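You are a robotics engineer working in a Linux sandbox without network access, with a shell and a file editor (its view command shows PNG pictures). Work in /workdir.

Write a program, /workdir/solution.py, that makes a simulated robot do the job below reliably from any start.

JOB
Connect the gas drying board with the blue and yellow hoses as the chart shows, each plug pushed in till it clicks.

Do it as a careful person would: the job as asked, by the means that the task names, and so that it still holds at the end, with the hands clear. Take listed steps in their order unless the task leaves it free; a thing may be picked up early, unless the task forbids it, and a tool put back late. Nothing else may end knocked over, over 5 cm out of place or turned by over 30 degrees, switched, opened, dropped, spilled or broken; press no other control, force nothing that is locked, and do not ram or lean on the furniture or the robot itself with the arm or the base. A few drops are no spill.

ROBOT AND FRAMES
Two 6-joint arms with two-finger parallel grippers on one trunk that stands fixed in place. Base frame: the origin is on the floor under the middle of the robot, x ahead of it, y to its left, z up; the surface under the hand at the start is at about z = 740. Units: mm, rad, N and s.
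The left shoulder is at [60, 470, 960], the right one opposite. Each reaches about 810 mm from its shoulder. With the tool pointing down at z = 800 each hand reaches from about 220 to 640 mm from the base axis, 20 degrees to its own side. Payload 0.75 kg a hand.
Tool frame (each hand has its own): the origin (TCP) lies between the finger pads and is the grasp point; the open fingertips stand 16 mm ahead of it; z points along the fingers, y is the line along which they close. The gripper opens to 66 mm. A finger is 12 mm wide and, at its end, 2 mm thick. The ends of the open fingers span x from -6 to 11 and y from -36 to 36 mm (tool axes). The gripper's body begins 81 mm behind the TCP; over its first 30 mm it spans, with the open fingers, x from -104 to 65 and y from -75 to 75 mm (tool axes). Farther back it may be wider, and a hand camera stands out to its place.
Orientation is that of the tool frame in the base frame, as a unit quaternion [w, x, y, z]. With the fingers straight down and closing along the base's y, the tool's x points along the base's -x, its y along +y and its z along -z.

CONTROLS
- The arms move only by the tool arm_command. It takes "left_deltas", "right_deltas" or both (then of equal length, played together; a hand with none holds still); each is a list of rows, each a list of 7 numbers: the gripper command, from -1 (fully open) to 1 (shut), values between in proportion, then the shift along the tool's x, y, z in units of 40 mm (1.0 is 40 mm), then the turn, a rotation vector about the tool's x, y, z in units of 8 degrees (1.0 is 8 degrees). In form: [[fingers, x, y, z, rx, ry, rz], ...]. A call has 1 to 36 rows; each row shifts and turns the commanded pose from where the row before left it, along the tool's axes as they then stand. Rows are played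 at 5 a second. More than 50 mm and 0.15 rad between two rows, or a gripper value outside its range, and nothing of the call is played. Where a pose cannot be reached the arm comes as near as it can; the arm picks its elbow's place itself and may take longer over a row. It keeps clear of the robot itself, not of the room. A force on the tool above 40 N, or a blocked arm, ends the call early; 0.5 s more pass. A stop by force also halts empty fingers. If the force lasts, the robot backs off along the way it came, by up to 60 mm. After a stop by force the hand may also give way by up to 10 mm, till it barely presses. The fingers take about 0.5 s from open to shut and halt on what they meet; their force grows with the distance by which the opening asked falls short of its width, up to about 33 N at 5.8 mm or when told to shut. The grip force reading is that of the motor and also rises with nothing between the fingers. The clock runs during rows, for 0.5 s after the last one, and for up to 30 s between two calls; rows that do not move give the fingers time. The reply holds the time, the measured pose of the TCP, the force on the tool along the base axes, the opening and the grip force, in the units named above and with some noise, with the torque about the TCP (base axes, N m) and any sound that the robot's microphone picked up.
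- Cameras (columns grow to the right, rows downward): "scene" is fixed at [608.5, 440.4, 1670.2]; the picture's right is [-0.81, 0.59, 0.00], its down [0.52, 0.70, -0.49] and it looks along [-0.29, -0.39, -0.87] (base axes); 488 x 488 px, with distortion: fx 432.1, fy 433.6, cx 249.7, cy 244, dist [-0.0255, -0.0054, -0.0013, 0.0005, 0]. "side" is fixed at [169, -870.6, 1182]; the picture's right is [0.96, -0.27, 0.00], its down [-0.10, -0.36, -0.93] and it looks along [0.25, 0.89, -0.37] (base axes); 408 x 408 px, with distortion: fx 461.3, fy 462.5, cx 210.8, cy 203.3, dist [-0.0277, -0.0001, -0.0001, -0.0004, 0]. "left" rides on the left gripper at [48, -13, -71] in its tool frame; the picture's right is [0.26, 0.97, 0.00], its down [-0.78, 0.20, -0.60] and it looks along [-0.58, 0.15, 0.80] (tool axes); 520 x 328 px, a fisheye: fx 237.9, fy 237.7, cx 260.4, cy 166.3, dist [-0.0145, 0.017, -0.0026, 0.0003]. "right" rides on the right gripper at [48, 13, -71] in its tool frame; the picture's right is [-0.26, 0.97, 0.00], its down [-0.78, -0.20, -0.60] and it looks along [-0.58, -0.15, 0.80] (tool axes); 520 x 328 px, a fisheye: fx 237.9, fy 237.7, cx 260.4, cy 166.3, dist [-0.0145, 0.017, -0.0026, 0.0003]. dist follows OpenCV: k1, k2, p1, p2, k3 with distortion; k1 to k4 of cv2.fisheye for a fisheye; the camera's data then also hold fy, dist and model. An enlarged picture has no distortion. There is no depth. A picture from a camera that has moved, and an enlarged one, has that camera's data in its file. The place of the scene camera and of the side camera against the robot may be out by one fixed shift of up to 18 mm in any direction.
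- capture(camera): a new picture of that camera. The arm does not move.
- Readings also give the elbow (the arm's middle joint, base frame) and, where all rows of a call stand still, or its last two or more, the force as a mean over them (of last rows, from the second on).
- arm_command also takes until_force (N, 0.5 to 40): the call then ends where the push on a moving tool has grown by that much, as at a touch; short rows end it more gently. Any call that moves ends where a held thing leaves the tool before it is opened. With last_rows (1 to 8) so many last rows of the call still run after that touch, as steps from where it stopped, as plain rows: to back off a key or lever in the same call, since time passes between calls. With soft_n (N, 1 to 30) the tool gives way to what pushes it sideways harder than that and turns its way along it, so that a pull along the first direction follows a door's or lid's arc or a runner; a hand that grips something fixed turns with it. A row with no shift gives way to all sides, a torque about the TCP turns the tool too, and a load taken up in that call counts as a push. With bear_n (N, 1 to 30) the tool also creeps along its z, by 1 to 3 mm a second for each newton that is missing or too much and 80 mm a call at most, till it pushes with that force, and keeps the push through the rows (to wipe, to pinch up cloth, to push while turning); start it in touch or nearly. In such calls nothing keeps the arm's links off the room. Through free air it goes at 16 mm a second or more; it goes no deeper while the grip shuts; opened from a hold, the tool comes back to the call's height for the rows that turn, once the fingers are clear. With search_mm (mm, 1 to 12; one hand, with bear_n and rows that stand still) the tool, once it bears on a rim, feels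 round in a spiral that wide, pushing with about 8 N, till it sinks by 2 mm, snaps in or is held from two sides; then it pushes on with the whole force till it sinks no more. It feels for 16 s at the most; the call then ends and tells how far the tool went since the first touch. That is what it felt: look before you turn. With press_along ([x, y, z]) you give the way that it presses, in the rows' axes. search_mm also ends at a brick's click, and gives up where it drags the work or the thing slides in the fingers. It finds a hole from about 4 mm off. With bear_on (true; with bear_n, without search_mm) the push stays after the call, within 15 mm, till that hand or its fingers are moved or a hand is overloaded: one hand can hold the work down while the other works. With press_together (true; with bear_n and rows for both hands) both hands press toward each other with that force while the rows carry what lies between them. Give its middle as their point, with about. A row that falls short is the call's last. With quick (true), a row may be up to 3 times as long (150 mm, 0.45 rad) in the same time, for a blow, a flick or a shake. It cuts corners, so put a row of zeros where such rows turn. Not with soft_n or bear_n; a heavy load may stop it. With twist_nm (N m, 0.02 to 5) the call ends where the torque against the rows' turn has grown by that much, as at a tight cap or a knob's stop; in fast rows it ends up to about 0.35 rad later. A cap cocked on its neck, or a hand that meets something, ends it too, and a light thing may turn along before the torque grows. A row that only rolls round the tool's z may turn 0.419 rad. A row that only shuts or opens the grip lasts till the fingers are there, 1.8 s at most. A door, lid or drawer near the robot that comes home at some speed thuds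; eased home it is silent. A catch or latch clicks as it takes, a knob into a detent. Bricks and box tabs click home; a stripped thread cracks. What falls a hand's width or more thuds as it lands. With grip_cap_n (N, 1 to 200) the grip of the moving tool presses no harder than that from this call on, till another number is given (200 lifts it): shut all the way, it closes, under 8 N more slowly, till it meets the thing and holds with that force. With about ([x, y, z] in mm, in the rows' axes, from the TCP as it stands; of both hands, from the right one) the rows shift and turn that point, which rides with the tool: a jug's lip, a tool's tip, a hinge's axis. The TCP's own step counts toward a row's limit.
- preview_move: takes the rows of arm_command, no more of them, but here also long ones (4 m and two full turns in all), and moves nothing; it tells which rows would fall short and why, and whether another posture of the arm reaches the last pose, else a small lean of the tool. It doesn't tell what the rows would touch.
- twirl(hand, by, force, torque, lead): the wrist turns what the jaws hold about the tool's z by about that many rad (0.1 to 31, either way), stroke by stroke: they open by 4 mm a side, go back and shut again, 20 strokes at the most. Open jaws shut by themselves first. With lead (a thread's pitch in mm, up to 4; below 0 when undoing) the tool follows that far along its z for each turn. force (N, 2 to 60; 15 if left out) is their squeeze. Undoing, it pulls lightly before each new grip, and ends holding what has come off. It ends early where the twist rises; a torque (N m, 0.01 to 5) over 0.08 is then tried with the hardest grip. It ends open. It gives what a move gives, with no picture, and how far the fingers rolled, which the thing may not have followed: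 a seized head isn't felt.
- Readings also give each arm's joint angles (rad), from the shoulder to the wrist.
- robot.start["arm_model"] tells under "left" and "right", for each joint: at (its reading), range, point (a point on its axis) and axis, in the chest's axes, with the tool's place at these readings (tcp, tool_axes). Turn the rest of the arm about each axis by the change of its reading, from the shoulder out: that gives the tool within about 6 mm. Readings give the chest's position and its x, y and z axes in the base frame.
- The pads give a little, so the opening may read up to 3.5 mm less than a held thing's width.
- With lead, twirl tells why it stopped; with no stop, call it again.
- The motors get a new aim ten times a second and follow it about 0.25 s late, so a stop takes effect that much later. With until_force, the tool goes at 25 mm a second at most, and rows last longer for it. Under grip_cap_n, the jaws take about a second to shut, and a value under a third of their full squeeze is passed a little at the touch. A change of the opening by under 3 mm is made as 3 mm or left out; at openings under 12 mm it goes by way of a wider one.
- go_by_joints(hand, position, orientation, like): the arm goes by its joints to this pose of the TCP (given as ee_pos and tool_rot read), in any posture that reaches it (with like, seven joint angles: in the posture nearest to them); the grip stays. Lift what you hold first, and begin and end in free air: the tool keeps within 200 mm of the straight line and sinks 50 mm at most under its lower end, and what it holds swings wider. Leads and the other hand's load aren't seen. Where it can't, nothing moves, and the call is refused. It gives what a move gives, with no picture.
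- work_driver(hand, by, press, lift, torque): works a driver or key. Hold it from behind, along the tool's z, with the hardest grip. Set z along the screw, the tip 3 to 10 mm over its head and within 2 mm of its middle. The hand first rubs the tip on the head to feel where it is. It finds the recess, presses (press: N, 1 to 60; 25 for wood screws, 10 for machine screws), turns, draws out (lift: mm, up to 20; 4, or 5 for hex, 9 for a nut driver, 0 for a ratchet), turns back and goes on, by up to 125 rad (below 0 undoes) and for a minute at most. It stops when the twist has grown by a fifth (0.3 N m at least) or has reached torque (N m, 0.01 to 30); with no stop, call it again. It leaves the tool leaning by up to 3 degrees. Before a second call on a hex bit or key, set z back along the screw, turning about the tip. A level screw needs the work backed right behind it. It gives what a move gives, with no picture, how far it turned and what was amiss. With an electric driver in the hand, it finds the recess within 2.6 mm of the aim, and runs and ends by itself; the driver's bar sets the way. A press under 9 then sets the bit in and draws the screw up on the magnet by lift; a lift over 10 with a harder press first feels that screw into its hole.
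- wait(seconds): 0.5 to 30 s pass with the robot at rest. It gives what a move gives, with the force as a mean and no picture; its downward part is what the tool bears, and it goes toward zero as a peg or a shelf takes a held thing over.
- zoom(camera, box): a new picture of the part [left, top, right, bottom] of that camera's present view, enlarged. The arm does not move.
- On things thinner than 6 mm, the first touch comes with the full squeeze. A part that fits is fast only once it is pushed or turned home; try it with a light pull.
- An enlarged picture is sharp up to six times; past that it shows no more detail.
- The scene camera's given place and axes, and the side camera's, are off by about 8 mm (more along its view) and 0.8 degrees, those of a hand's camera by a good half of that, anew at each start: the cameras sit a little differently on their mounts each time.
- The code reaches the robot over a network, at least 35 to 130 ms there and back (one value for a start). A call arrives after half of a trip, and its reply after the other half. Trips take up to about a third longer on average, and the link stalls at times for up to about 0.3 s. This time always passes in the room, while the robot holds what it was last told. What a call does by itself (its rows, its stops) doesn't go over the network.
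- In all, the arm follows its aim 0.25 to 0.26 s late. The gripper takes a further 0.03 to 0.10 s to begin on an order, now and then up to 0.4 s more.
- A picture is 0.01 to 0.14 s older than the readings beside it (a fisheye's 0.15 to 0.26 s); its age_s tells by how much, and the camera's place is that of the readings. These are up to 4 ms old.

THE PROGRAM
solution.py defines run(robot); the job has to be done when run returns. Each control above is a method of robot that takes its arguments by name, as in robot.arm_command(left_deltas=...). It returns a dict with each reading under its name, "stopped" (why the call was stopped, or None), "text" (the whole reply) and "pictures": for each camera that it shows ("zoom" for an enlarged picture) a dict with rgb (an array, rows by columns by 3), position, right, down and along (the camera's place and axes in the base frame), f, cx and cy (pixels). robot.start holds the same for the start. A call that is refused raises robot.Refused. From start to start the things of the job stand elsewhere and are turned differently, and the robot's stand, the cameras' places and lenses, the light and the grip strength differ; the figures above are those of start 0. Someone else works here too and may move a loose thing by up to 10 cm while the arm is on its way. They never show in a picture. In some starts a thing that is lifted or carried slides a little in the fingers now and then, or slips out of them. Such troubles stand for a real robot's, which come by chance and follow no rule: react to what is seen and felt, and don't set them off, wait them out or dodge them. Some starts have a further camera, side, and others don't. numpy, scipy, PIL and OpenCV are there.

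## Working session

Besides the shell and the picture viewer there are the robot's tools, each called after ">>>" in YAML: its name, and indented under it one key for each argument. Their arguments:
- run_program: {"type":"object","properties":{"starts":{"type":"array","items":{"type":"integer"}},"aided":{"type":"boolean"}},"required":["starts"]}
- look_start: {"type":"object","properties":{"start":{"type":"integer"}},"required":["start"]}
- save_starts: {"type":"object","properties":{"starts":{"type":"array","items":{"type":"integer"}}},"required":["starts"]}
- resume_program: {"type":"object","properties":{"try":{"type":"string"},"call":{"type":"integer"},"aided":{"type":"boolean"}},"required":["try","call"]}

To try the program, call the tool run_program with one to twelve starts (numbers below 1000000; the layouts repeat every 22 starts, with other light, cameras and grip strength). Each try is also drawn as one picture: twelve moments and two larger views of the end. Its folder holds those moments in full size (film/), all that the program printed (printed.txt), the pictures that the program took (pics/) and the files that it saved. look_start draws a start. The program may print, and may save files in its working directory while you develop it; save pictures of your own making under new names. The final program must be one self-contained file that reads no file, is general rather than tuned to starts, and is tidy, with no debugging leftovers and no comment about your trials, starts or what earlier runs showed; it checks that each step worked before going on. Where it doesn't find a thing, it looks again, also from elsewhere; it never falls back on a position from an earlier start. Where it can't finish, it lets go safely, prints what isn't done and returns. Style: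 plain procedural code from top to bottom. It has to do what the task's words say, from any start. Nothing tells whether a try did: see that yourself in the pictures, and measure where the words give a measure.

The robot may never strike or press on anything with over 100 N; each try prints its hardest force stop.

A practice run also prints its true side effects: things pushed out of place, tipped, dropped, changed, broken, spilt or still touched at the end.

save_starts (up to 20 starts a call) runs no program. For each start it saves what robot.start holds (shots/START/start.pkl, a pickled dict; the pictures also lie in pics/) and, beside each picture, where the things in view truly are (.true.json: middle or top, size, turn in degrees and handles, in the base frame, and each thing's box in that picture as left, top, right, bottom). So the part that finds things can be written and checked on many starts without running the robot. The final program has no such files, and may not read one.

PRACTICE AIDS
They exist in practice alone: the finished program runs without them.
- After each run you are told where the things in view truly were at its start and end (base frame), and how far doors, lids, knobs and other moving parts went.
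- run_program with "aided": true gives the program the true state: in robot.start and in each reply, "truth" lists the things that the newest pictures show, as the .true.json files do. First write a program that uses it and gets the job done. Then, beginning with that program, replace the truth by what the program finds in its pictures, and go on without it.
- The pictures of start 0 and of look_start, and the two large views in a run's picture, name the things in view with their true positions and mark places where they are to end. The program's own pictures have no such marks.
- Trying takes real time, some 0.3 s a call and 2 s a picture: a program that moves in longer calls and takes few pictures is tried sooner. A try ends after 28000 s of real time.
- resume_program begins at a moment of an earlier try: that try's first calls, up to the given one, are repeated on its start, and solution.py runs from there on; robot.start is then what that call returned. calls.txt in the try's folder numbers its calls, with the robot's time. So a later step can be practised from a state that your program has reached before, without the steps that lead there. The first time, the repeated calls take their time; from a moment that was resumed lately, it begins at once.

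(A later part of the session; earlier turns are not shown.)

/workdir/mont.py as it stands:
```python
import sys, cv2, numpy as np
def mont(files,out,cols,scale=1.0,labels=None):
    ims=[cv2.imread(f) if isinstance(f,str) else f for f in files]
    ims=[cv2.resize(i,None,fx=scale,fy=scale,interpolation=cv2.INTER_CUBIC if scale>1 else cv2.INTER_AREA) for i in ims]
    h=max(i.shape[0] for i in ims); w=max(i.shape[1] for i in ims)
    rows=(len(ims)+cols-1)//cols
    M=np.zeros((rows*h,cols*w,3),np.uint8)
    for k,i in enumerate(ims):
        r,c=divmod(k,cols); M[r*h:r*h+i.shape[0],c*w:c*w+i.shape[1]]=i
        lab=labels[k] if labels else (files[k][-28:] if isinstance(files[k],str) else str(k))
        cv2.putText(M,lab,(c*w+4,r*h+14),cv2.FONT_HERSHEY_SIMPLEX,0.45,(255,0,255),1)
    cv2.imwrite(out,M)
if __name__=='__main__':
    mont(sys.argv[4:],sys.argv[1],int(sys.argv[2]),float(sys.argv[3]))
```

```bash
cd /workdir && cat src/40_plug.py src/50_room.py src/60_survey.py src/70_pick.py
```

```text
# ---------------------------------------------------------------- plugs

# Plug axes: origin in the middle of the coloured body, z from the nose toward the hose.
PLUG = [(-26.05, 1.75), (-24.05, 3.0), (-13.05, 3.0), (-13.05, 5.9), (-12.0, 6.93), (12.0, 6.93), (13.05, 5.9),
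        (13.05, 4.45), (23.05, 2.9)]
PLUG_RIMS = [PLUG[k] for k in (0, 3, 5, 6, 8)]
TIP = np.array([0, 0, -26.0])
PLUG_RADIUS = 7.0
# Places along and across a plug, and how much its colour there speaks for it.
PLUG_PATTERN = np.array(
    [(a, b, 1 / 15) for a in (-11, -5.5, 0, 5.5, 11) for b in (-4.5, 0, 4.5)]
    + [(a, b, -0.08) for a in (-9, 0, 9) for b in (-10, 10)]
    + [(a, b, -0.08) for a in (-18.5, 18.5) for b in (-5.5, 5.5)]
    + [(a, 0, -0.06) for a in (-20, -24, -31)]
    + [(a, 0, 0.05) for a in (27, 30, 33)])
BRASS_PATTERN = np.array([(a, 0, 0.08) for a in (17, 20)] + [(a, 0, -0.06) for a in (-18, -21, -24)])


def frame_along(axis, across):
    """The frame with this z axis and its x axis nearest to the direction across."""
    z = unit(axis)
    y = unit(np.cross(z, across))
    return np.array([np.cross(y, z), y, z]).T


def colour_map(rgb, colour):
    red, blue = tints(rgb)
    if colour == "blue":
        return ramp(blue - red, 0.3, 0.6) * ramp(blue, 0.05, 0.2) * ramp(-red, 0.05, 0.2)
    if colour == "brass":
        return ramp(-blue, 0.35, 0.6) * ramp(red, 0.05, 0.15)
    return ramp(-blue, 0.6, 1.0) * ramp(-red, -0.55, -0.4)


def plug_outline(view, eye):
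    return turned_outline(PLUG, PLUG_RIMS, eye, 0.7)


def plug_guesses(view, colour, middles, axes, least):
    """Of all these middles and axes, the pairs at which a plug seems to be, the likeliest first."""
    shade, brass = colour_map(view["rgb"], colour), colour_map(view["rgb"], "brass")
    to_camera = invert(camera_of(view))

    def value_at(image, points):
        pixels = project(view, points)
        return ndimage.map_coordinates(image, [pixels[..., 1], pixels[..., 0]], order=1)

    middles = middles[value_at(shade, apply(to_camera, middles)) > 0.3]
    seen, scores = apply(to_camera, middles), []
    for axis in axes @ to_camera[1].T:
        across = unit(np.cross(axis, seen))[:, None]
        scores.append(sum(value_at(image, seen[:, None] + spots[:, :1] * axis + spots[:, 1:2] * across) @ spots[:, 2]
                          for image, spots in ((shade, PLUG_PATTERN), (brass, BRASS_PATTERN))))
    scores, best, guesses = np.max(scores, axis=0), np.argmax(scores, axis=0), []
    rays = unit(seen)
    while len(scores) and scores.max() > least and len(guesses) < 12:
        k = scores.argmax()
        guesses.append((middles[k], axes[best[k]], scores[k]))
        scores[np.linalg.norm(rays - rays[k], axis=1) * np.linalg.norm(seen[k]) < 12] = 0
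    return guesses


def fit_plug(views, plug, spread, reaches, carrier=camera_of):
    """Fit a plug's pose to pictures; spread tells how far it may shift along and turn about its x, y (and z)."""
    cameras = {id(view): compose(invert(carrier(view)), plug) for view in views}
    x, _, share = fit_outline(views, plug_outline, lambda view, x: compose(cameras[id(view)], nudge(np.r_[x, 0])),
                              np.array(spread, float), reaches)
    return compose(plug, nudge(np.r_[x, 0])), share


def plugs_on_table(view, colour, around, extent):
    """Poses of the plugs of this colour that lie within the extent of a place, each with its x axis up."""
    xs, ys = [np.arange(around[k] - extent[k], around[k] + extent[k], 1.5) for k in (0, 1)]
    middles = np.stack(np.broadcast_arrays(xs[:, None], ys, TABLE_Z + PLUG_RADIUS), axis=-1).reshape(-1, 3)
    axes = np.array([heading(angle * DEG) for angle in range(0, 360, 10)])
    plugs = []
    for middle, axis, score in plug_guesses(view, colour, middles, axes, 0.75):
        scale = view["focal"][0] / np.linalg.norm(middle - camera_of(view)[0])
        reaches = np.geomspace(max(2.5 * scale, 2.5), 2, 4)
        plug, share = fit_plug([view], (middle, frame_along(axis, UP)), (1.5, 3, 3, 0.15, 0.03), reaches)
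        plugs.append((plug, score, share))
    return plugs


# ---------------------------------------------------------------- keeping clear

# Balls (x, y, z, radius) that fill the gripper, in tool axes.
GRIPPER = np.array([
    (0, 0, -28, 20), (0, -16, -52, 26), (0, 16, -52, 26),
    (0, -58, -84, 22), (0, -22, -84, 24), (0, 22, -84, 24), (0, 58, -84, 22),
    (54, -13, -84, 15), (54, 13, -84, 15), (-50, 0, -105, 24), (-90, 0, -108, 30),
    (0, 0, -125, 40), (0, 0, -165, 38)], float)


def arm_balls(hand, q):
    elbow, wrist, _, frame = chain(hand, q)
    gripper = wrist + (GRIPPER[:, :3] + [0, 0, ARM[hand]["tool"]]) @ frame.T
    links = np.r_[np.linspace(wrist, elbow, 6), np.linspace(elbow, ARM[hand]["shoulder"], 5)[1:]]
    return np.r_[gripper, links], np.r_[GRIPPER[:, 3], np.full(len(links), 36.0)]


def obstacles():
    """Low and high corners, in board axes, of the modules, the plugs that are in, and the chart."""
    boxes = [module_block(name) * [[1, 1, 0], [1, 1, 1]] for name in MODULES]
    boxes += [SOCKETS[name] + [[-8, -8, -10], [8, 8, 42 if name in WORLD["plugged"] else 0]] for name in SOCKETS]
    return np.array(boxes + [[[170 + 0.3 * z, -150, z], [400, 150, z + 115]] for z in (0, 115, 230)])


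def room_left(hand, q):
    """The least distance from the gripper's body and the arm to the table and the things on it."""
    centres, radii = arm_balls(hand, q)
    points, boxes = apply(invert(WORLD["board"]), centres)[:, None], obstacles()
    gaps = np.linalg.norm(np.maximum(np.maximum(boxes[:, 0] - points, points - boxes[:, 1]), 0), axis=-1)
    return np.min(np.minimum(gaps.min(axis=1), centres[:, 2] - TABLE_Z) - radii)


def room_between(angles):
    """The least distance between the two arms at these joint angles."""
    (a, a_radii), (b, b_radii) = [arm_balls(hand, angles[hand]) for hand in HANDS]
    return np.min(np.linalg.norm(a[:, None] - b, axis=-1) - a_radii[:, None] - b_radii)


def posture(hand, position, frame):
    """Joint angles for a pose that keeps the arm well away from its singular postures, or None."""
    q = inverse(hand, np.asarray(position, float), frame)
    if q is None or q[4] < 0.3 or q[2] - ARM[hand]["crank"] < 0.45 or abs(q[3]) > 2.3:
        return None
    return q


def parked(hand):
    return inverse(hand, np.array([340.0, SIDE[hand] * 380, 1050]), tool_frame(0, 0))


def reach(hand, position, frame):
    """Joint angles at or near a pose on the way, drawn in and pointed down as far as need be."""
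    inward, downward = unit((ARM[hand]["shoulder"] - position) * [1, 1, 0]), np.cross(frame[:, 2], -UP)
    changes = itertools.product(range(-100, 300, 10), np.linspace(0, 1, 11))
    for pull, dip in sorted(changes, key=lambda change: abs(change[0]) + 150 * change[1]):
        q = posture(hand, position + pull * inward, turn(dip * downward) @ frame)
        if q is not None:
            return q
    return angles_now(hand)


def raised(hand, height):
    """Joint angles with the hand straight over where it is, at least this high above the table."""
    position, frame = pose_now(hand)
    return reach(hand, np.r_[position[:2], max(position[2], TABLE_Z + height)], frame)


def park(robot, hand):
    """Take a hand up and out to its own side."""
    if np.abs(angles_now(hand) - parked(hand)).max() > 0.1:
        go(robot, {hand: raised(hand, 250)}, {hand: parked(hand)})
        if np.abs(ARM[hand]["command"] - ARM[hand]["read"]).max() > 0.06:
            note("adrift", hand, ARM[hand]["command"] - ARM[hand]["read"])
            reset_command(robot, hand, ARM[hand]["command"])


def aimed(hand, target, frame, distance):
    """Joint angles at which the camera sees the target from this distance, just ahead of the fingertips."""
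    sight = ARM[hand]["mount"][0] + distance * np.array([-0.19, SIDE[hand] * 0.05, 0.98])
    return posture(hand, target - frame @ sight, frame)


def look_at(robot, hand, point, half_angle):
    """An enlarged picture round a point of the base frame."""
    camera = compose(pose_now(hand), true_mount(hand))
    return look(robot, hand, apply(invert(camera), point), half_angle)


# ---------------------------------------------------------------- the survey


def find_board(robot):
    """Look for the board from above, from one place after another."""
    for hand, x, y in (("left", 370, 70), ("left", 310, 30), ("right", 340, -90), ("left", 430, 150)):
        above = inverse(hand, np.array([x, y, 1060.0]), tool_frame(0, 0))
        park(robot, OTHER[hand])
        go(robot, {hand: above})
        view = look(robot, hand)
        seat_camera(view)
        for guess in board_guesses(view):
            WORLD["board"], WORLD["place"] = guess, np.r_[guess[0][:2], azimuth_of(guess[1][:, 0])]
            if sight_board(view) is not None:
                return True
    return False


def calibrate_arm(robot, hand):
    """Look at the board from several sides; tells whether it was seen often enough."""
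    side, seen = SIDE[hand], 0
    park(robot, OTHER[hand])
    for azimuth, tilt, roll, distance in ((30, 20, 0, 350), (75, 15, 0, 300), (50, 40, 25, 260), (15, 45, 0, 270),
                                          (-15, 25, 0, 280), (-60, -15, 0, 300), (45, 25, -25, 300), (60, 30, 0, 350)):
        frame = tool_frame(-side * azimuth * DEG, tilt * DEG) @ about_z(side * roll * DEG)
        options = [aimed(hand, apply(WORLD["board"], np.array([30.0, side * y, 70])), frame, distance)
                   for y in (30, 80, 130, 180)]
        options = [q for q in options if q is not None and room_left(hand, q) > 40]
        if options and seen < 6:
            go(robot, {hand: options[0]})
            view = look(robot, hand)
            if ARM[hand]["seat"] is ARM[hand]["mount"]:
                seat_camera(view)
            seen += sight_board(view) is not None
    return seen >= 3


def off_the_board(point):
    x, y, _ = apply(invert(WORLD["board"]), point)
    return x < -55 or abs(y) > (180 if x < 130 else 150)


def look_over_hoses(robot, hand, colour, ahead, aside):
    """The plugs of this colour that lie round a place on this hand's side of the board."""
    side = SIDE[hand]
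    middle = WORLD["board"][0] + [ahead, side * aside, 0]
    options = [aimed(hand, middle - [back, 0, 0], tool_frame(side * 90 * DEG, -10 * DEG), 330)
               for back in (0, 40, -40, 80, 120, 160)]
    options = [q for q in options if q is not None]
    if not options:
        return []
    go(robot, {hand: raised(hand, 200)}, {hand: options[0]})
    plugs = plugs_on_table(look_at(robot, hand, middle, 0.72), colour, middle, (290, 170))
    note("plugs", hand, colour, *[np.r_[plug[0][:2], azimuth_of(plug[1][:, 2]) / DEG, score, share] for plug, score, share in plugs])
    return [plug for plug, _, _ in plugs if off_the_board(plug[0])]


# ---------------------------------------------------------------- taking plugs

# A held plug points 55 degrees from the fingers toward the camera, which then sees its nose.
GRIP_TILT = 55 * DEG
GRIP_AXIS = -np.array([np.sin(GRIP_TILT), 0, np.cos(GRIP_TILT)])
GRIP = np.array([2.0, 0, 8.5]) - 3 * GRIP_AXIS, frame_along(GRIP_AXIS, [0, 0, -1])


def grasp_pose(middle, axis, across):
    """The tool's pose for holding a plug, with the hand on the side that across points to."""
    return compose((middle, frame_along(axis, across)), invert(GRIP))


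def table_grasps(hand, plug):
    """Ways to take a lying plug as (cost, twist, lean), the straightest first."""
    grasps = []
    for twist, lean in itertools.product(np.arange(-30, 31, 5) * DEG, np.arange(-20, 21, 5) * DEG):
        position, frame = table_grasp(plug, twist, lean)
        low, high = posture(hand, position, frame), posture(hand, position + 70 * UP, frame)
        if low is not None and high is not None and room_left(hand, low) > 0:
            grasps.append((np.hypot(twist, 0.8 * lean), twist, lean))
    return sorted(grasps)


def table_grasp(plug, twist, lean):
    axis = heading(azimuth_of(plug[1][:, 2]) + twist)
    return grasp_pose(plug[0], axis, turn(lean * axis) @ UP)


def see_again(robot, hand, plug, colour, extent):
    """The plug of this colour that lies nearest to where one was seen, or None."""
    view = look_at(robot, hand, plug[0], 0.45)
    found = [pose for pose, _, _ in plugs_on_table(view, colour, plug[0], (extent, extent))]
    return min(found, key=lambda pose: np.linalg.norm(pose[0] - plug[0]), default=None)


def holds_plug(hand):
    return 10.5 < ARM[hand]["width"] < 15.5


def close_on_plug(robot, hand, opening):
    """Shut the fingers, and open them again unless a plug is between them."""
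    grip(robot, hand, 0)
    ARM[hand]["held"] = GRIP
    note("closed", hand, ARM[hand]["width"])
    if not holds_plug(hand):
        grip(robot, hand, opening)
    return holds_plug(hand)


def pick_up(robot, hand, plug, colour):
    """Take a plug from the table; tells whether it is in the fingers."""
    set_opening(hand, 32)
    for height, extent in ((65, 30), (22, 12)):
        grasps = table_grasps(hand, plug)
        if not grasps:
            return False
        position, frame = table_grasp(plug, *grasps[0][1:])
        if height > 50:
            go(robot, {hand: reach(hand, position + height * UP, frame)})
        else:
            line_up(robot, hand, (position + height * UP, frame), -UP)
        plug = see_again(robot, hand, plug, colour, extent)
        if plug is None:
            return False
    frame = table_grasp(plug, *grasps[0][1:])[1]
    if steer(robot, hand, GRIP[0], plug[0] + 10 * UP, frame, -UP, 0.9) > 3:
        return False
    advance(robot, hand, GRIP[0], -UP, apply(pose_now(hand), GRIP[0])[2] - plug[0][2] - 0.3)
    note("down", apply(pose_now(hand), GRIP[0]) - plug[0], ARM[hand]["force"])
    if not close_on_plug(robot, hand, 32):
        return False
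    position, frame = pose_now(hand)
    go(robot, {hand: reach(hand, position + 35 * UP, frame)}, speed=12)
    see_held(robot, hand)
    return holds_plug(hand)


def held_outline(view, eye):
    """A plug's outline without the flanks that the fingers touch."""
    edges = plug_outline(view, eye)
    return edges[(np.hypot(edges[:, 0], edges[:, 1]) < 6.5) | (np.abs(edges[:, 2] - 1.4) > 10.4)]


def fit_held(view):
    """Find how the plug sits in the fingers; tells whether it was seen there."""
    hand = view["hand"]
    last = compose(invert(true_mount(hand)), ARM[hand]["held"])
    shifts = np.array([(x, y, z) for x in range(-6, 7, 2) for y in (-0.5, 0, 0.5) for z in np.arange(-12, 12.1, 0.4)])
    best = (0, last)
    for lean in np.arange(-30, 31, 6) * DEG:
        pose = last[0], last[1] @ about_y(lean)
        edges = moved(held_outline(view, invert(pose)[0]), pose)
        pixels = project(view, edges[:, None, :3] + shifts @ last[1].T)
        scores = edge_strength(view, pixels, edge_pixels(view, edges)[1][:, None])[0].mean(axis=0)
        scores *= 1 - 0.3 * abs(lean) - 0.01 * np.linalg.norm(shifts, axis=1)
        if scores.max() > best[0]:
            best = scores.max(), (pose[0] + last[1] @ shifts[scores.argmax()], pose[1])
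    x, _, share = fit_outline([view], held_outline, lambda _, x: compose(best[1], nudge(np.r_[x, 0])),
                              np.array([2, 0.6, 2, 0.015, 0.07]), (4, 3, 2.5, 2, 2))
    if share > 0.35:
        ARM[hand]["held"] = compose(true_mount(hand), best[1], nudge(np.r_[x, 0]))
    note("held", hand, share, best[0], *in_grip(hand))
    return share > 0.35


def in_grip(hand):
    """The held plug's shift and turn from where it is best held."""
    shift, spin = compose(invert(GRIP), ARM[hand]["held"])
    return shift, rotvec_of(spin)


def see_held(robot, hand):
    return holds_plug(hand) and fit_held(look_at(robot, hand, apply(pose_now(hand), GRIP[0]), 0.45))


def hanging_plug(view, colour, around, extent):
    """The pose of the plug that hangs within the extent of a place, with its x axis toward the camera, or None."""
    eye = camera_of(view)[0]
    back, distance = heading(azimuth_of(eye - around)), np.linalg.norm(eye - around)
    line = np.arange(-extent, extent + 1, 1.5)
    depths = np.linspace(-extent, extent, 2 * int(np.ceil(extent / distance / 0.1)) + 1)
    middles = around + np.array(list(itertools.product(depths, line, line))) @ np.array([back, np.cross(UP, back), UP])
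    axes = np.array([turn(lean * DEG * back) @ UP for lean in range(-40, 41, 8)])
    guesses = plug_guesses(view, colour, middles, axes, 0.7)[:3]
    starts = [(around, UP)] + [(middle, lean) for middle, axis, _ in guesses for lean in (axis, UP)]
    reaches = np.geomspace(max(2.5 * view["focal"][0] / distance, 2.5), 2, 5)
    fits = [fit_plug([view], (eye + scale * (middle - eye), frame_along(axis, back)),
                     (0.06 * distance, 3, 3, 0.15, 0.15), reaches)
            for middle, axis in starts for scale in (0.76, 0.84, 0.92, 1, 1.1)]
    plug, share = max(fits, key=lambda fit: fit[1])
    note("hanging", len(guesses), share, plug[0], plug[1][:, 2], np.array([fit[1] for fit in fits]).reshape(-1, 5).max(axis=1))
    return plug if guesses and share > 0.45 else None


def hanging_grasp(plug, azimuth):
    """The tool's pose for taking a hanging plug; the fingers put right what it leans to their sides."""
    lean = np.clip(plug[1][:, 2] @ heading(azimuth), -0.35, 0.35)
    return grasp_pose(plug[0], UP + lean * heading(azimuth), -heading(azimuth))


def easy_azimuth(hand, place, wanted):
    """The azimuth nearest to the wanted one from which the hand comes easily to an upright plug."""
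    def cost(azimuth):
        ends = [posture(hand, *upright(GRIP, place + TIP - back * heading(azimuth), azimuth)) for back in (0, 70)]
        return np.inf if any(q is None for q in ends) else abs(azimuth - wanted) + 4 * max(0.65 - min(q[4] for q in ends), 0)

    return min([wanted, *np.arange(-100, 101, 5) * DEG], key=cost)


def find_hanging(robot, hand, place, colour, azimuth):
    """Look for a plug that hangs near a place, from a little higher and then from elsewhere."""
    set_opening(hand, FULL_OPENING)
    for back, aside, higher in ((110, 0, 30), (130, 45, 50), (130, -45, 20)):
        tip = place + TIP - back * heading(azimuth) + aside * heading(azimuth + np.pi / 2) + higher * UP
        go(robot, {hand: reach(hand, *upright(GRIP, tip, azimuth))})
        if not holds_plug(OTHER[hand]):
            break
        plug = hanging_plug(look_at(robot, hand, place, 0.55), colour, place, 75)
        if plug is not None:
            return plug
    return None


def close_in(robot, hand, plug, colour, azimuth):
    """Come up to a hanging plug until two looks at it agree; gives its pose, or None."""
    set_opening(hand, 36)
    for back, extent in ((50, 24), (20, 14), (20, 14), (20, 14)):
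        position, frame = hanging_grasp(plug, azimuth)
        line_up(robot, hand, (position - back * heading(azimuth), frame), heading(azimuth))
        last, plug = plug, hanging_plug(look_at(robot, hand, plug[0], 0.45), colour, plug[0], extent)
        if plug is None or (back < 30 and np.linalg.norm(plug[0] - last[0]) < 5):
            return plug
    return None


def catch(robot, hand, place, colour):
    """Take the plug that hangs near this place; tells whether it is in the fingers."""
    azimuth = easy_azimuth(hand, place, -SIDE[hand] * 30 * DEG)
    plug = find_hanging(robot, hand, place, colour, azimuth)
    plug = plug and close_in(robot, hand, plug, colour, azimuth)
    if plug is None:
        return False
    if steer(robot, hand, GRIP[0], plug[0], hanging_grasp(plug, azimuth)[1], heading(azimuth), 1.3) > 4:
        return False
    if close_on_plug(robot, hand, 36):
        see_held(robot, hand)
    return holds_plug(hand)
```

```bash
cd /workdir && cat src/80_insert.py src/90_job.py e13.py dbg0.py dbg.py
```

```text
# ---------------------------------------------------------------- plugging in


def socket_place(socket):
    return apply(WORLD["board"], SOCKETS[socket])


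def upright(held, tip, azimuth):
    """The tool's pose that has a held plug upright with its tip at this place."""
    return compose((tip - TIP, frame_along(UP, -heading(azimuth))), invert(held))


def socket_approaches(hand, socket, held=GRIP):
    """Azimuths from which this hand can fill a socket as (cost, azimuth), the easiest first."""
    ways = []
    for slant in np.arange(-60, 61, 5) * DEG:
        azimuth = WORLD["place"][2] + slant
        low, high = [posture(hand, *upright(held, socket_place(socket) + z * UP, azimuth)) for z in (-14, 60)]
        if low is not None and high is not None and room_left(hand, low) > 0:
            bend, wrist = low[2] - ARM[hand]["crank"], min(low[4], high[4])
            cost = slant ** 2 + 2 * ramp(-bend, -1.0, -0.45) + ramp(-wrist, -0.6, -0.3) + ramp(-room_left(hand, low), -8, 0)
            ways.append((cost, azimuth))
    return sorted(ways)


def held_tip(hand):
    return apply(ARM[hand]["held"], TIP)


def tip_now(hand):
    return apply(pose_now(hand), held_tip(hand))


def socket_in(view, socket):
    """A socket's place as the arm that took this picture has it."""
    board = sight_board(view)
    note("socket", socket, board is not None)
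    return socket_place(socket) if board is None else apply(compose(camera_of(view), board), SOCKETS[socket])


def sight_socket(robot, hand, socket):
    """Look at the held plug and the socket together; gives the socket's place, or None if the plug isn't seen."""
    view = look_at(robot, hand, tip_now(hand), 0.6)
    place = socket_in(view, socket)
    if not holds_plug(hand) or not fit_held(view):
        return None
    note("tip", tip_now(hand) - place)
    return place


STIFFNESS = np.array([70, 240, 240, 60, 60, 9]) * 1000.0
GENTLY = (8, 11, 13, 15)
FIRMLY = (8, 13, 18, 22, 25, 28, 31, 34, 36)
# Heights of a plug's tip over its socket's rim.
IN_HOLE, STANDING, HOME = -2.5, -6.0, -13.0


def command(robot, hand, angles):
    """Take the command straight to these joint readings, wherever the arm itself gets."""
    count = int(np.abs(angles - ARM[hand]["command"]).max() / 0.012) + 1
    return play(robot, {hand: np.linspace(ARM[hand]["command"], angles, count + 1)[1:]}, rest=3)


def bear(robot, hand, place, direction, forces, lowest=-np.inf):
    """Bend the soft joints so that the held plug bears along a socket's axis with one force after another.

    It ends at a click, at the lowest height, or where the nose is not in the hole; then the joints are eased.
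    """
    arm, first, clicks = ARM[hand], tip_now(hand), WORLD["clicks"]
    start, slopes, push = arm["command"], jacobian(hand, first), np.zeros(3)
    follow = np.linalg.solve(slopes, np.r_[direction, 0, 0, 0])
    for force in forces:
        felt = arm["force"]
        push += np.clip(force + felt @ direction, 0, 7) * direction + 0.5 * (felt - np.clip(felt, -2, 2)) * [1, 1, 0]
        gone = (tip_now(hand) - first) @ direction
        played = command(robot, hand, start + gone * follow + slopes[:3].T @ push / STIFFNESS)
        note("bear", force, arm["force"], tip_now(hand) - place, WORLD["clicks"] - clicks)
        height = (tip_now(hand) - place)[2]
        if not played or WORLD["clicks"] > clicks or height < lowest or (force > 12 and height > IN_HOLE):
            break
    command(robot, hand, arm["read"] + arm["sag"])


def set_in(robot, hand, socket, azimuth):
    """Bring the nose of the held plug down into a socket from above; gives the socket's place, or None."""
    if not line_up(robot, hand, upright(ARM[hand]["held"], socket_place(socket) + 15 * UP, azimuth), -UP):
        return None
    for height, tolerance in ((8, 1.0), (2.5, 0.6)):
        place = sight_socket(robot, hand, socket)
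        if place is None:
            return None
        frame = upright(ARM[hand]["held"], place, azimuth)[1]
        aside = steer(robot, hand, held_tip(hand), place + height * UP, frame, -UP, tolerance)
        note("steer", aside, tip_now(hand) - place)
    if aside > 1.6 or not advance(robot, hand, held_tip(hand), -UP, (tip_now(hand) - place)[2] + 7):
        return None
    note("sunk", tip_now(hand) - place, ARM[hand]["force"])
    return place


def draw_back(robot, hand):
    """Open the fingers a little and draw them back along themselves."""
    grip(robot, hand, 27)
    position, frame = pose_now(hand)
    go(robot, {hand: reach(hand, position - 80 * frame[:, 2], frame)}, speed=20)


def take_standing(robot, hand, socket, depth, azimuth):
    """Take the plug that stands this deep in a socket, from near by; gives the socket's place, or None."""
    position, frame = upright(GRIP, socket_place(socket) + depth * UP, azimuth)
    set_opening(hand, 27)
    if not line_up(robot, hand, (position - 22 * frame[:, 2], frame), frame[:, 2]):
        return None
    place = socket_in(look_at(robot, hand, socket_place(socket), 0.6), socket)
    if steer(robot, hand, GRIP[0], place + depth * UP - TIP, frame, frame[:, 2], 1.0) > 3:
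        return None
    if not close_on_plug(robot, hand, 27):
        return None
    WORLD["standing"] = None
    see_held(robot, hand)
    return place


def plug_in(robot, hand, socket, azimuth):
    """Push the held plug into a socket from above it, with a new grip if it sticks; tells whether it clicked."""
    clicks = WORLD["clicks"]
    place = set_in(robot, hand, socket, azimuth)
    if place is not None:
        bear(robot, hand, place, -UP, FIRMLY)
    if place is not None and WORLD["clicks"] == clicks:
        place = sight_socket(robot, hand, socket)
        if place is not None and (tip_now(hand) - place)[2] < STANDING:
            WORLD["standing"] = hand, socket, max((tip_now(hand) - place)[2], HOME + 3)
            grip(robot, hand, 27)
            place = take_standing(robot, *WORLD["standing"], azimuth)
            if place is not None:
                bear(robot, hand, place, -UP, FIRMLY)
    return WORLD["clicks"] > clicks


# ---------------------------------------------------------------- the job

# The chart's hoses, those at the back and in the middle first.
CHART = [
    ("blue", "SILICA OUT", "SIEVE IN"),
    ("yellow", "CARBON OUT", "OUTLET CELL"),
    ("yellow", "AIR B", "CARBON IN"),
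    ("blue", "METER OUT", "SILICA IN"),
    ("blue", "AIR A", "METER IN"),
    ("blue", "SIEVE OUT", "FILTER IN"),
    ("blue", "FILTER OUT", "OUTLET OVEN"),
]
TOO_HARD = 1.7


def effort(hand, socket):
    """How hard it is for a hand to fill a socket."""
    ways = socket_approaches(hand, socket)
    return ways[0][0] if ways else 9.0


def first_move(sockets):
    """The hand that plugs in first where both hold the hose, and its socket."""
    own = dict(zip(HANDS, sorted(sockets, key=lambda socket: -SOCKETS[socket][1])))
    for hand in HANDS:
        if effort(hand, own[hand]) > TOO_HARD:
            return OTHER[hand], own[hand]
    lower = min(HANDS, key=lambda hand: pose_now(hand)[0][2])
    return lower, own[lower]


def fetch_hose(robot, colour, sockets):
    """Take a hose of this colour from the table by one of its plugs; tells whether one was found."""
    near = "left" if sum(SOCKETS[socket][1] for socket in sockets) >= 0 else "right"
    for (ahead, aside), hand in itertools.product(((40, 320), (-70, 280), (150, 300), (40, 450)), (near, OTHER[near])):
        park(robot, OTHER[hand])
        choices = []
        for plug in look_over_hoses(robot, hand, colour, ahead, aside):
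            grasps = table_grasps(hand, plug)
            if grasps:
                misses = sum(np.linalg.norm(plug[0] - place) < 15 for place in WORLD["missed"])
                choices.append((grasps[0][0] + abs(plug[0][0] - 450) / 1000 + misses, plug))
        if choices:
            plug = min(choices, key=lambda choice: choice[0])[1]
            if not pick_up(robot, hand, plug, colour):
                WORLD["missed"].append(plug[0])
            return True
    return False


def held_high(hand, place, azimuth):
    """Joint angles that have the held plug upright at or near a place, and from about this azimuth."""
    return reach(hand, *upright(ARM[hand]["held"], place + TIP, easy_azimuth(hand, place, azimuth)))


def take_other_end(robot, holder, colour):
    """Hold a hose up so that its other plug hangs between the arms, and take that with the free hand."""
    catcher, board, inward = OTHER[holder], WORLD["board"][0], -SIDE[holder] * 45 * DEG
    park(robot, catcher)
    position, frame = pose_now(holder)
    middle = np.array([np.clip(board[0] - 20, 340, 400), board[1] / 2 + SIDE[holder] * 20, TABLE_Z + 485])
    over = position - 60 * unit(frame[:, 2] * [1, 1, 0]) * off_the_board(position)
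    over = np.array([np.clip(over[0], board[0] - 10, board[0] + 40), over[1], TABLE_Z + 390])
    hoist = [raised(holder, 140), reach(holder, over, frame), held_high(holder, over + 95 * UP, inward)]
    way = (hoist if position[2] < over[2] else []) + [held_high(holder, middle, inward)]
    go(robot, *[{holder: q} for q in way], speed=22)
    if holds_plug(holder):
        position, frame = pose_now(holder)
        catch(robot, catcher, position + 45 * unit(frame[:, 2] * [1, 1, 0]) - 240 * UP, colour)


def carry(robot, hand, socket):
    """Bring the held plug over a socket, with the other hand beside it if that holds the hose too.

    Gives the azimuth from which the socket is to be filled, or None.
    """
    other, place, held = OTHER[hand], socket_place(socket), ARM[hand]["held"]
    ways = socket_approaches(hand, socket, held)
    if not ways:
        return None
    azimuth, height = ways[0][1], tip_now(hand)[2] - place[2]
    lift = {hand: raised(hand, 215)}
    over = {hand: reach(hand, *upright(held, np.r_[place[:2], TABLE_Z + 190], azimuth))}
    low = {hand: reach(hand, *upright(held, place + 40 * UP, azimuth))}
    if holds_plug(other):
        beside = place + about_z(azimuth) @ [-10, SIDE[other] * 130, 0]
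        beside[2], facing = max(place[2] + 130, TABLE_Z + 215), azimuth - SIDE[other] * 70 * DEG
        low[other] = over[other] = held_high(other, beside, facing)
        if pose_now(other)[0][2] > pose_now(hand)[0][2] + 180:
            over[other] = held_high(other, np.r_[beside[:2], TABLE_Z + 340], facing)
        elif pose_now(hand)[0][2] > pose_now(other)[0][2] + 180:
            over[hand] = reach(hand, *upright(held, np.r_[place[:2], TABLE_Z + 320], azimuth))
    else:
        park(robot, other)
    there = np.linalg.norm((tip_now(hand) - place)[:2]) < 25 and height < 60
    return azimuth if go(robot, *([low] if there else [lift, over, low]), speed=22) else None


def fill(robot, hand, socket):
    """Plug the held plug into a socket and leave it there."""
    azimuth = carry(robot, hand, socket)
    if azimuth is not None and plug_in(robot, hand, socket, azimuth):
        WORLD["plugged"].append(socket)
        draw_back(robot, hand)
        park(robot, hand)


def take_out(robot, hand, socket, depth):
    """Take the plug that stands this deep in a socket out of it; tells whether it came."""
    ways = socket_approaches(hand, socket)
    if not ways:
        return False
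    position, frame = upright(GRIP, socket_place(socket) + depth * UP, ways[0][1])
    behind = position - 70 * frame[:, 2]
    if not holds_plug(OTHER[hand]):
        park(robot, OTHER[hand])
    set_opening(hand, 27)
    go(robot, {hand: raised(hand, 250)}, {hand: reach(hand, np.r_[behind[:2], TABLE_Z + 250], frame)},
       {hand: reach(hand, behind, frame)}, speed=25)
    place = take_standing(robot, hand, socket, depth, ways[0][1])
    if place is not None:
        bear(robot, hand, place, UP, FIRMLY)
        note("out", tip_now(hand) - place)
        if (tip_now(hand) - place)[2] > IN_HOLE:
            return True
    draw_back(robot, hand)
    return False


def hand_over(robot, giver, sockets):
    """Pass a hose's free plug to the other hand, by standing it loosely in an empty socket."""
    taker, anchor = OTHER[giver], next(socket for socket in sockets if socket in WORLD["plugged"])
    spare = min((socket for socket in SOCKETS if socket not in WORLD["plugged"]),
                key=lambda socket: effort(giver, socket) + effort(taker, socket)
                + 3 * ramp(np.linalg.norm(SOCKETS[socket] - SOCKETS[anchor]), 130, 230) + SOCKETS[socket][0] / 150)
    note("spare", spare)
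    azimuth = carry(robot, giver, spare)
    place = None if azimuth is None else set_in(robot, giver, spare, azimuth)
    if place is None:
        return
    bear(robot, giver, place, -UP, GENTLY, STANDING)
    depth = (tip_now(giver) - place)[2]
    if depth < STANDING + 1:
        WORLD["standing"] = taker, spare, depth
        draw_back(robot, giver)


def connect(robot, colour, sockets):
    """Take whatever step is next until a hose joins these two sockets; tells whether it does."""
    for _ in range(16):
        empty = [socket for socket in sockets if socket not in WORLD["plugged"]]
        holders = [hand for hand in HANDS if holds_plug(hand)]
        note("-----", empty, holders)
        if not empty:
            return True
        if WORLD["standing"]:
            standing = WORLD["standing"]
            take_out(robot, *standing) or take_out(robot, *standing)
            WORLD["standing"] = None
        elif not holders and len(empty) == 2:
            if not fetch_hose(robot, colour, sockets):
                return False
        elif not holders:
            seated = next(socket for socket in sockets if socket not in empty)
            if take_out(robot, min(HANDS, key=lambda hand: effort(hand, seated)), seated, HOME):
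                WORLD["plugged"].remove(seated)
        elif len(holders) < len(empty):
            take_other_end(robot, holders[0], colour)
        elif len(holders) == 2:
            fill(robot, *first_move(empty))
        elif effort(holders[0], empty[0]) <= TOO_HARD:
            fill(robot, holders[0], empty[0])
        else:
            hand_over(robot, holders[0], sockets)
    return False


def run(robot):
    WORLD.update(sightings=[], plugged=[], missed=[], standing=None, clicks=0)
    read_arms(robot)
    for hand in HANDS:
        reset_command(robot, hand, ARM[hand]["read"])
    if not find_board(robot) or not all(calibrate_arm(robot, hand) for hand in HANDS):
        print("Not done: the board was not found.")
        return
    for colour, *sockets in CHART:
        note("=====", colour, sockets)
        done = connect(robot, colour, sockets)
        snap(robot)
        if not done:
            print(f"Not done: the {colour} hose from {sockets[0]} to {sockets[1]}.")
            return
    for hand in HANDS:
        park(robot, hand)

def snap(robot,cams=('scene','side')):
    for c in cams:
        if c in robot.start['pictures']: robot.capture(camera=c)
def note(*a):
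    print(getattr(WORLD.get('rec'), 'n', ''), *[np.round(x, 2) if isinstance(x, (float, np.ndarray, np.floating)) else x for x in a], file=_NOTES)
import io as _io
_NOTES = _io.StringIO()
np.set_printoptions(suppress=True, linewidth=200)

# ---- dev only: log every call; RESUME=(run, call) replays that run's log up to the call
import pickle as _pk, time as _tm, traceback as _tb
_run = run
def _dec(x):
    x = dict(x); x['pictures'] = {c: dict(p, rgb=cv2.imdecode(np.frombuffer(p['rgb'], np.uint8), 1)) for c, p in x.get('pictures', {}).items()}
    return x
class _Rec:
    def __init__(s, r):
        s._r = r; s.Refused = r.Refused; s.n = 0
        if globals().get('RESUME'):
            s.log = _pk.load(open(f'/workdir/runs/{RESUME[0]}/log.pkl', 'rb'))[:RESUME[1] + 1]; s.start = _dec(s.log[0][2])
        else:
            s.start = r.start; s.log = [('start', {}, s._strip(r.start))]
    def _strip(s, x):
        x = dict(x); x['pictures'] = {c: dict(p, rgb=cv2.imencode('.png', p['rgb'])[1].tobytes()) for c, p in x.get('pictures', {}).items()}
        return x
    def __getattr__(s, n):
        def f(**k):
            s.n += 1
            if s.n < len(s.log):
                m, _, x = s.log[s.n]
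                assert m == n, (s.n, m, n)
                if isinstance(x, tuple): raise s.Refused(x[1])
                return _dec(x)
            try: x = getattr(s._r, n)(**k)
            except s.Refused as e:
                s.log.append((n, k, ('refused', str(e)))); raise
            s.log.append((n, k, s._strip(x))); return x
        return f
def run(robot):
    r = WORLD['rec'] = _Rec(robot)
    try: _run(r)
    finally:
        _pk.dump(r.log, open('log.pkl', 'wb')); open('notes.txt', 'w').write(_NOTES.getvalue())
```

```bash
cd /workdir && awk '$1>=155 && $1<=186' runs/026_start19/notes.txt | cut -c1-260; python calls.py 026_start19 160 174 | cut -c1-400; cat calls.py pics.py rp.py
```

```text
155 ===== yellow ['AIR B', 'CARBON IN']
155 ----- ['AIR B', 'CARBON IN'] []
157 plugs left yellow [464.83 349.57  93.31   1.22   0.53] [484.14 347.26  82.68   1.21   0.49]
165 fresh start [-5.39  0.73 -2.97] 1.77
170 STOPPED stopped in row 4 (left hand): the force on the tool passed its limit at 40 N (the readings are from after the stop); the commanded pose is now the measured one
170 down [ 2.51 -1.54 11.55] [ 1.4 -0.7 -0.2]
171 STOPPED stopped in row 3 (left hand): the held thing left the tool; the commanded pose is now the measured one
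171 closed left 0.0
172 ----- ['AIR B', 'CARBON IN'] []
174 plugs left yellow [491.67 345.08  84.46   1.13   0.48] [467.58 349.58  92.67   1.09   0.48]
181 down [-0.61 -0.87  2.1 ] [-5.8   0.39  4.63]
182 closed left 12.5
184 held left 0.8 0.56 [-2.13 -0.12  2.63] [ 0. -0. -0.]
184 ----- ['AIR B', 'CARBON IN'] ['left']
160 286.5 l 8 {} [468.8, 359.7, 774.3] [-8.9, 0.4, 4.6] 32.2 []
161 zoom {'camera': 'left', 'box': [153, 17, 367, 231]}
162 288.0 l 4 {} [469.6, 359.1, 765.7] [-7.8, 0.3, 7.4] 32.4 []
163 288.9 l 2 {} [471.4, 358.6, 765.3] [-6.7, -0.1, 10.6] 32.2 []
164 289.9 l 2 {} [472.4, 358.6, 765.0] [-9.2, 0.0, 15.2] 31.9 []
165 291.1 l 3 {} [473.3, 358.5, 764.7] [-9.8, 1.4, 22.8] 31.9 []
166 293.2 l 8 {} [461.1, 361.5, 763.8] [-14.8, 4.1, 23.8] 31.0 []
167 294.4 l 3 {} [468.1, 358.9, 763.4] [-11.3, 5.1, 24.6] 31.0 []
168 295.4 l 2 {} [468.7, 358.7, 763.4] [-13.3, 5.3, 28.2] 31.0 []
169 296.4 l 2 {} [468.8, 358.6, 763.1] [-15.3, 3.9, 28.0] 31.0 []
170 297.7 l 8 {} [470.4, 357.7, 763.4] [1.4, -0.7, -0.2] 32.2 ['stops so far: 1, the hardest at 40 N', 'stopped in row 4 (left hand): the force on the tool passed its limit at 40 N (the readings are from after the stop); the commanded pose is now the measured one']
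171 299.2 l 4 {} [472.9, 358.4, 766.6] [2.3, 0.7, 0.5] 0.0 ['stops so far: 1, the hardest at 40 N', 'stopped in row 3 (left hand): the held thing left the tool; the commanded pose is now the measured one']
172 300.8 l 4 {} [473.1, 358.4, 766.7] [0.8, 0.0, -0.7] 31.9 ['stops so far: 1, the hardest at 40 N']
173 304.0 l 13 {} [507.9, 437.2, 990.3] [-11.8, 0.7, -3.4] 31.9 ['stops so far: 1, the hardest at 40 N']
174 zoom {'camera': 'left', 'box': [87, 0, 429, 110]}
import sys,lg,numpy as np
np.set_printoptions(suppress=True,linewidth=200,precision=2)
L=lg.load(sys.argv[1]); a,b=int(sys.argv[2]),int(sys.argv[3])
for i in range(a,min(b+1,len(L))):
    n,k,r=L[i]
    if isinstance(r,tuple): print(i,n,r); continue
    if n!='arm_command': print(i,n,k); continue
    h='left' if 'left_deltas' in k else 'right'
    extra=[l for l in r['text'].split('\n') if not l.startswith(('left_','right_','chest','time','left joints','right joints'))]
    print(i,r['time'],h[0],len(k[h+'_deltas']),{x:y for x,y in k.items() if 'deltas' not in x and x!='press_along'},r[h+'_ee_pos'],r[h+'_wrist_force'],r[h+'_width'],[e[:200] for e in extra])
"""pics.py out cols scale run:call run:call ... (call numbers)"""
import sys,lg,cv2,numpy as np
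from mont import mont
ims=[];lab=[];C={}
for a in sys.argv[4:]:
    run,calls=a.split(':')
    L=C.setdefault(run,None) or lg.load(run); C[run]=L
    for c in calls.split(','):
        c=int(c)
        while not (isinstance(L[c][2],dict) and L[c][2]['pictures']): c+=1
        rgb=list(lg.dec(L[c][2])['pictures'].values())[0]['rgb']
        ims.append((255*(rgb[:,:,::-1]/255.)**0.75).astype(np.uint8)); lab.append(f'{run[4:]}:{c}')
mont(ims,sys.argv[1],int(sys.argv[2]),float(sys.argv[3]),lab)
"""replay a run through a program; hook(G) may patch; returns G"""
import lg, numpy as np
np.set_printoptions(precision=2,suppress=True,linewidth=200)
def replay(run,prog=None,upto=None,hook=None):
    if prog is None:
        G={}; s=open(f'/workdir/runs/{run}/solution.py').read(); s=s[:s.index('# ---- dev only')]; exec(compile(s,'SOL','exec'),G)
    else: G=lg.src(open(prog).read()+open('/workdir/dbg0.py').read() if prog else open('/workdir/dbg0.py').read())
    R=lg.Replay(run,upto); G['R']=R
    class N:
        n=property(lambda s:R.i)
    G['WORLD']['rec']=N()
    if hook: hook(G)
    try: G['run'](R)
    except lg.End as e: print(e)
    return G
```

```bash
cd /workdir && awk '$1>=295 && $1<=336' runs/026_start17/notes.txt | cut -c1-260
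```

```text
295 held right 0.75 0.52 [-0.6   0.21  0.87] [ 0. -0.  0.]
295 ----- ['METER OUT', 'SILICA IN'] ['left', 'right']
298 socket METER OUT True
298 held right 0.74 0.57 [-0.61  0.21  0.84] [ 0. -0. -0.]
298 tip [-1.33  0.25 12.43]
299 steer 0.92 [-0.88 -0.26  8.27]
300 socket METER OUT True
300 held right 0.8 0.61 [-0.16  0.22  1.02] [0.   0.01 0.  ]
300 tip [-0.88 -0.85  7.44]
303 steer 0.58 [-0.25  0.53  1.94]
304 sunk [ 0.28 -0.15 -2.88] [ -6.45 -12.27   9.06]
305 bear 8 [-4.23 -7.35  6.94] [ 0.24 -0.26 -3.65] 0
306 bear 13 [-0.63  0.39 12.53] [ 0.11 -0.94 -5.94] 0
307 bear 18 [ 5.09 12.76 16.93] [ 0.14 -0.92 -6.31] 0
308 bear 22 [ 4.22  8.22 22.02] [ 0.26 -0.97 -7.81] 0
309 bear 25 [ 3.34  3.55 26.32] [ 0.28 -0.9  -7.91] 0
310 bear 28 [ 2.06  4.03 28.38] [ 0.35 -0.74 -8.03] 0
311 bear 31 [ -3.71 -11.19  33.04] [ 0.34 -0.88 -8.42] 0
312 bear 34 [ 3.34  7.06 32.85] [ 0.45 -0.83 -8.68] 0
313 STOPPED stopped in row 4 (right hand): the force on the tool passed its limit at 40 N (the readings are from after the stop); the commanded pose is now the measured one
313 bear 36 [-3.5  -9.35 36.85] [-0.08 -0.6  -8.82] 0
315 socket METER OUT True
315 held right 0.66 0.48 [-1.28  0.45  0.9 ] [-0.  0.  0.]
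315 tip [ 0.83 -0.19 -9.18]
318 socket METER OUT True
322 closed right 12.4
323 held right 0.65 0.46 [0.39 0.34 0.65] [ 0. -0. -0.]
324 bear 8 [-2.71 -1.54  8.86] [ 0.58 -0.1  -8.69] 0
325 bear 13 [-3.73 -6.39 12.41] [ 0.62 -0.2  -8.67] 0
326 bear 18 [-0.95 -0.87 17.88] [ 0.97 -0.37 -8.9 ] 0
327 bear 22 [ 4.95 13.24 20.45] [ 0.96 -0.44 -9.21] 0
328 bear 25 [ 0.35 -0.75 26.43] [ 0.77 -0.51 -9.4 ] 0
329 bear 28 [-0.39 -0.3  28.  ] [ 0.68 -0.48 -9.5 ] 0
330 bear 31 [ 3.62  5.66 27.98] [  0.42  -0.52 -12.01] 0
331 bear 34 [-0.24 -5.06 36.96] [  0.79  -0.48 -13.42] 1
335 ----- ['SILICA IN'] ['left']
```

```bash
cd /workdir && python pics.py v/a.png 3 0.8 026_start19:157,159,161,174,176,178 && ls runs/026_start19 runs/026_start19/film | head -40
```

```text
runs/026_start19:
calls.txt
film
film.png
log.pkl
notes.txt
pics
printed.txt
solution.py

runs/026_start19/film:
00_0s.png
01_35s.png
02_91s.png
03_138s.png
04_200s.png
05_277s.png
06_439s.png
07_597s.png
08_728s.png
09_833s.png
10_974s.png
11_1053s.png
```

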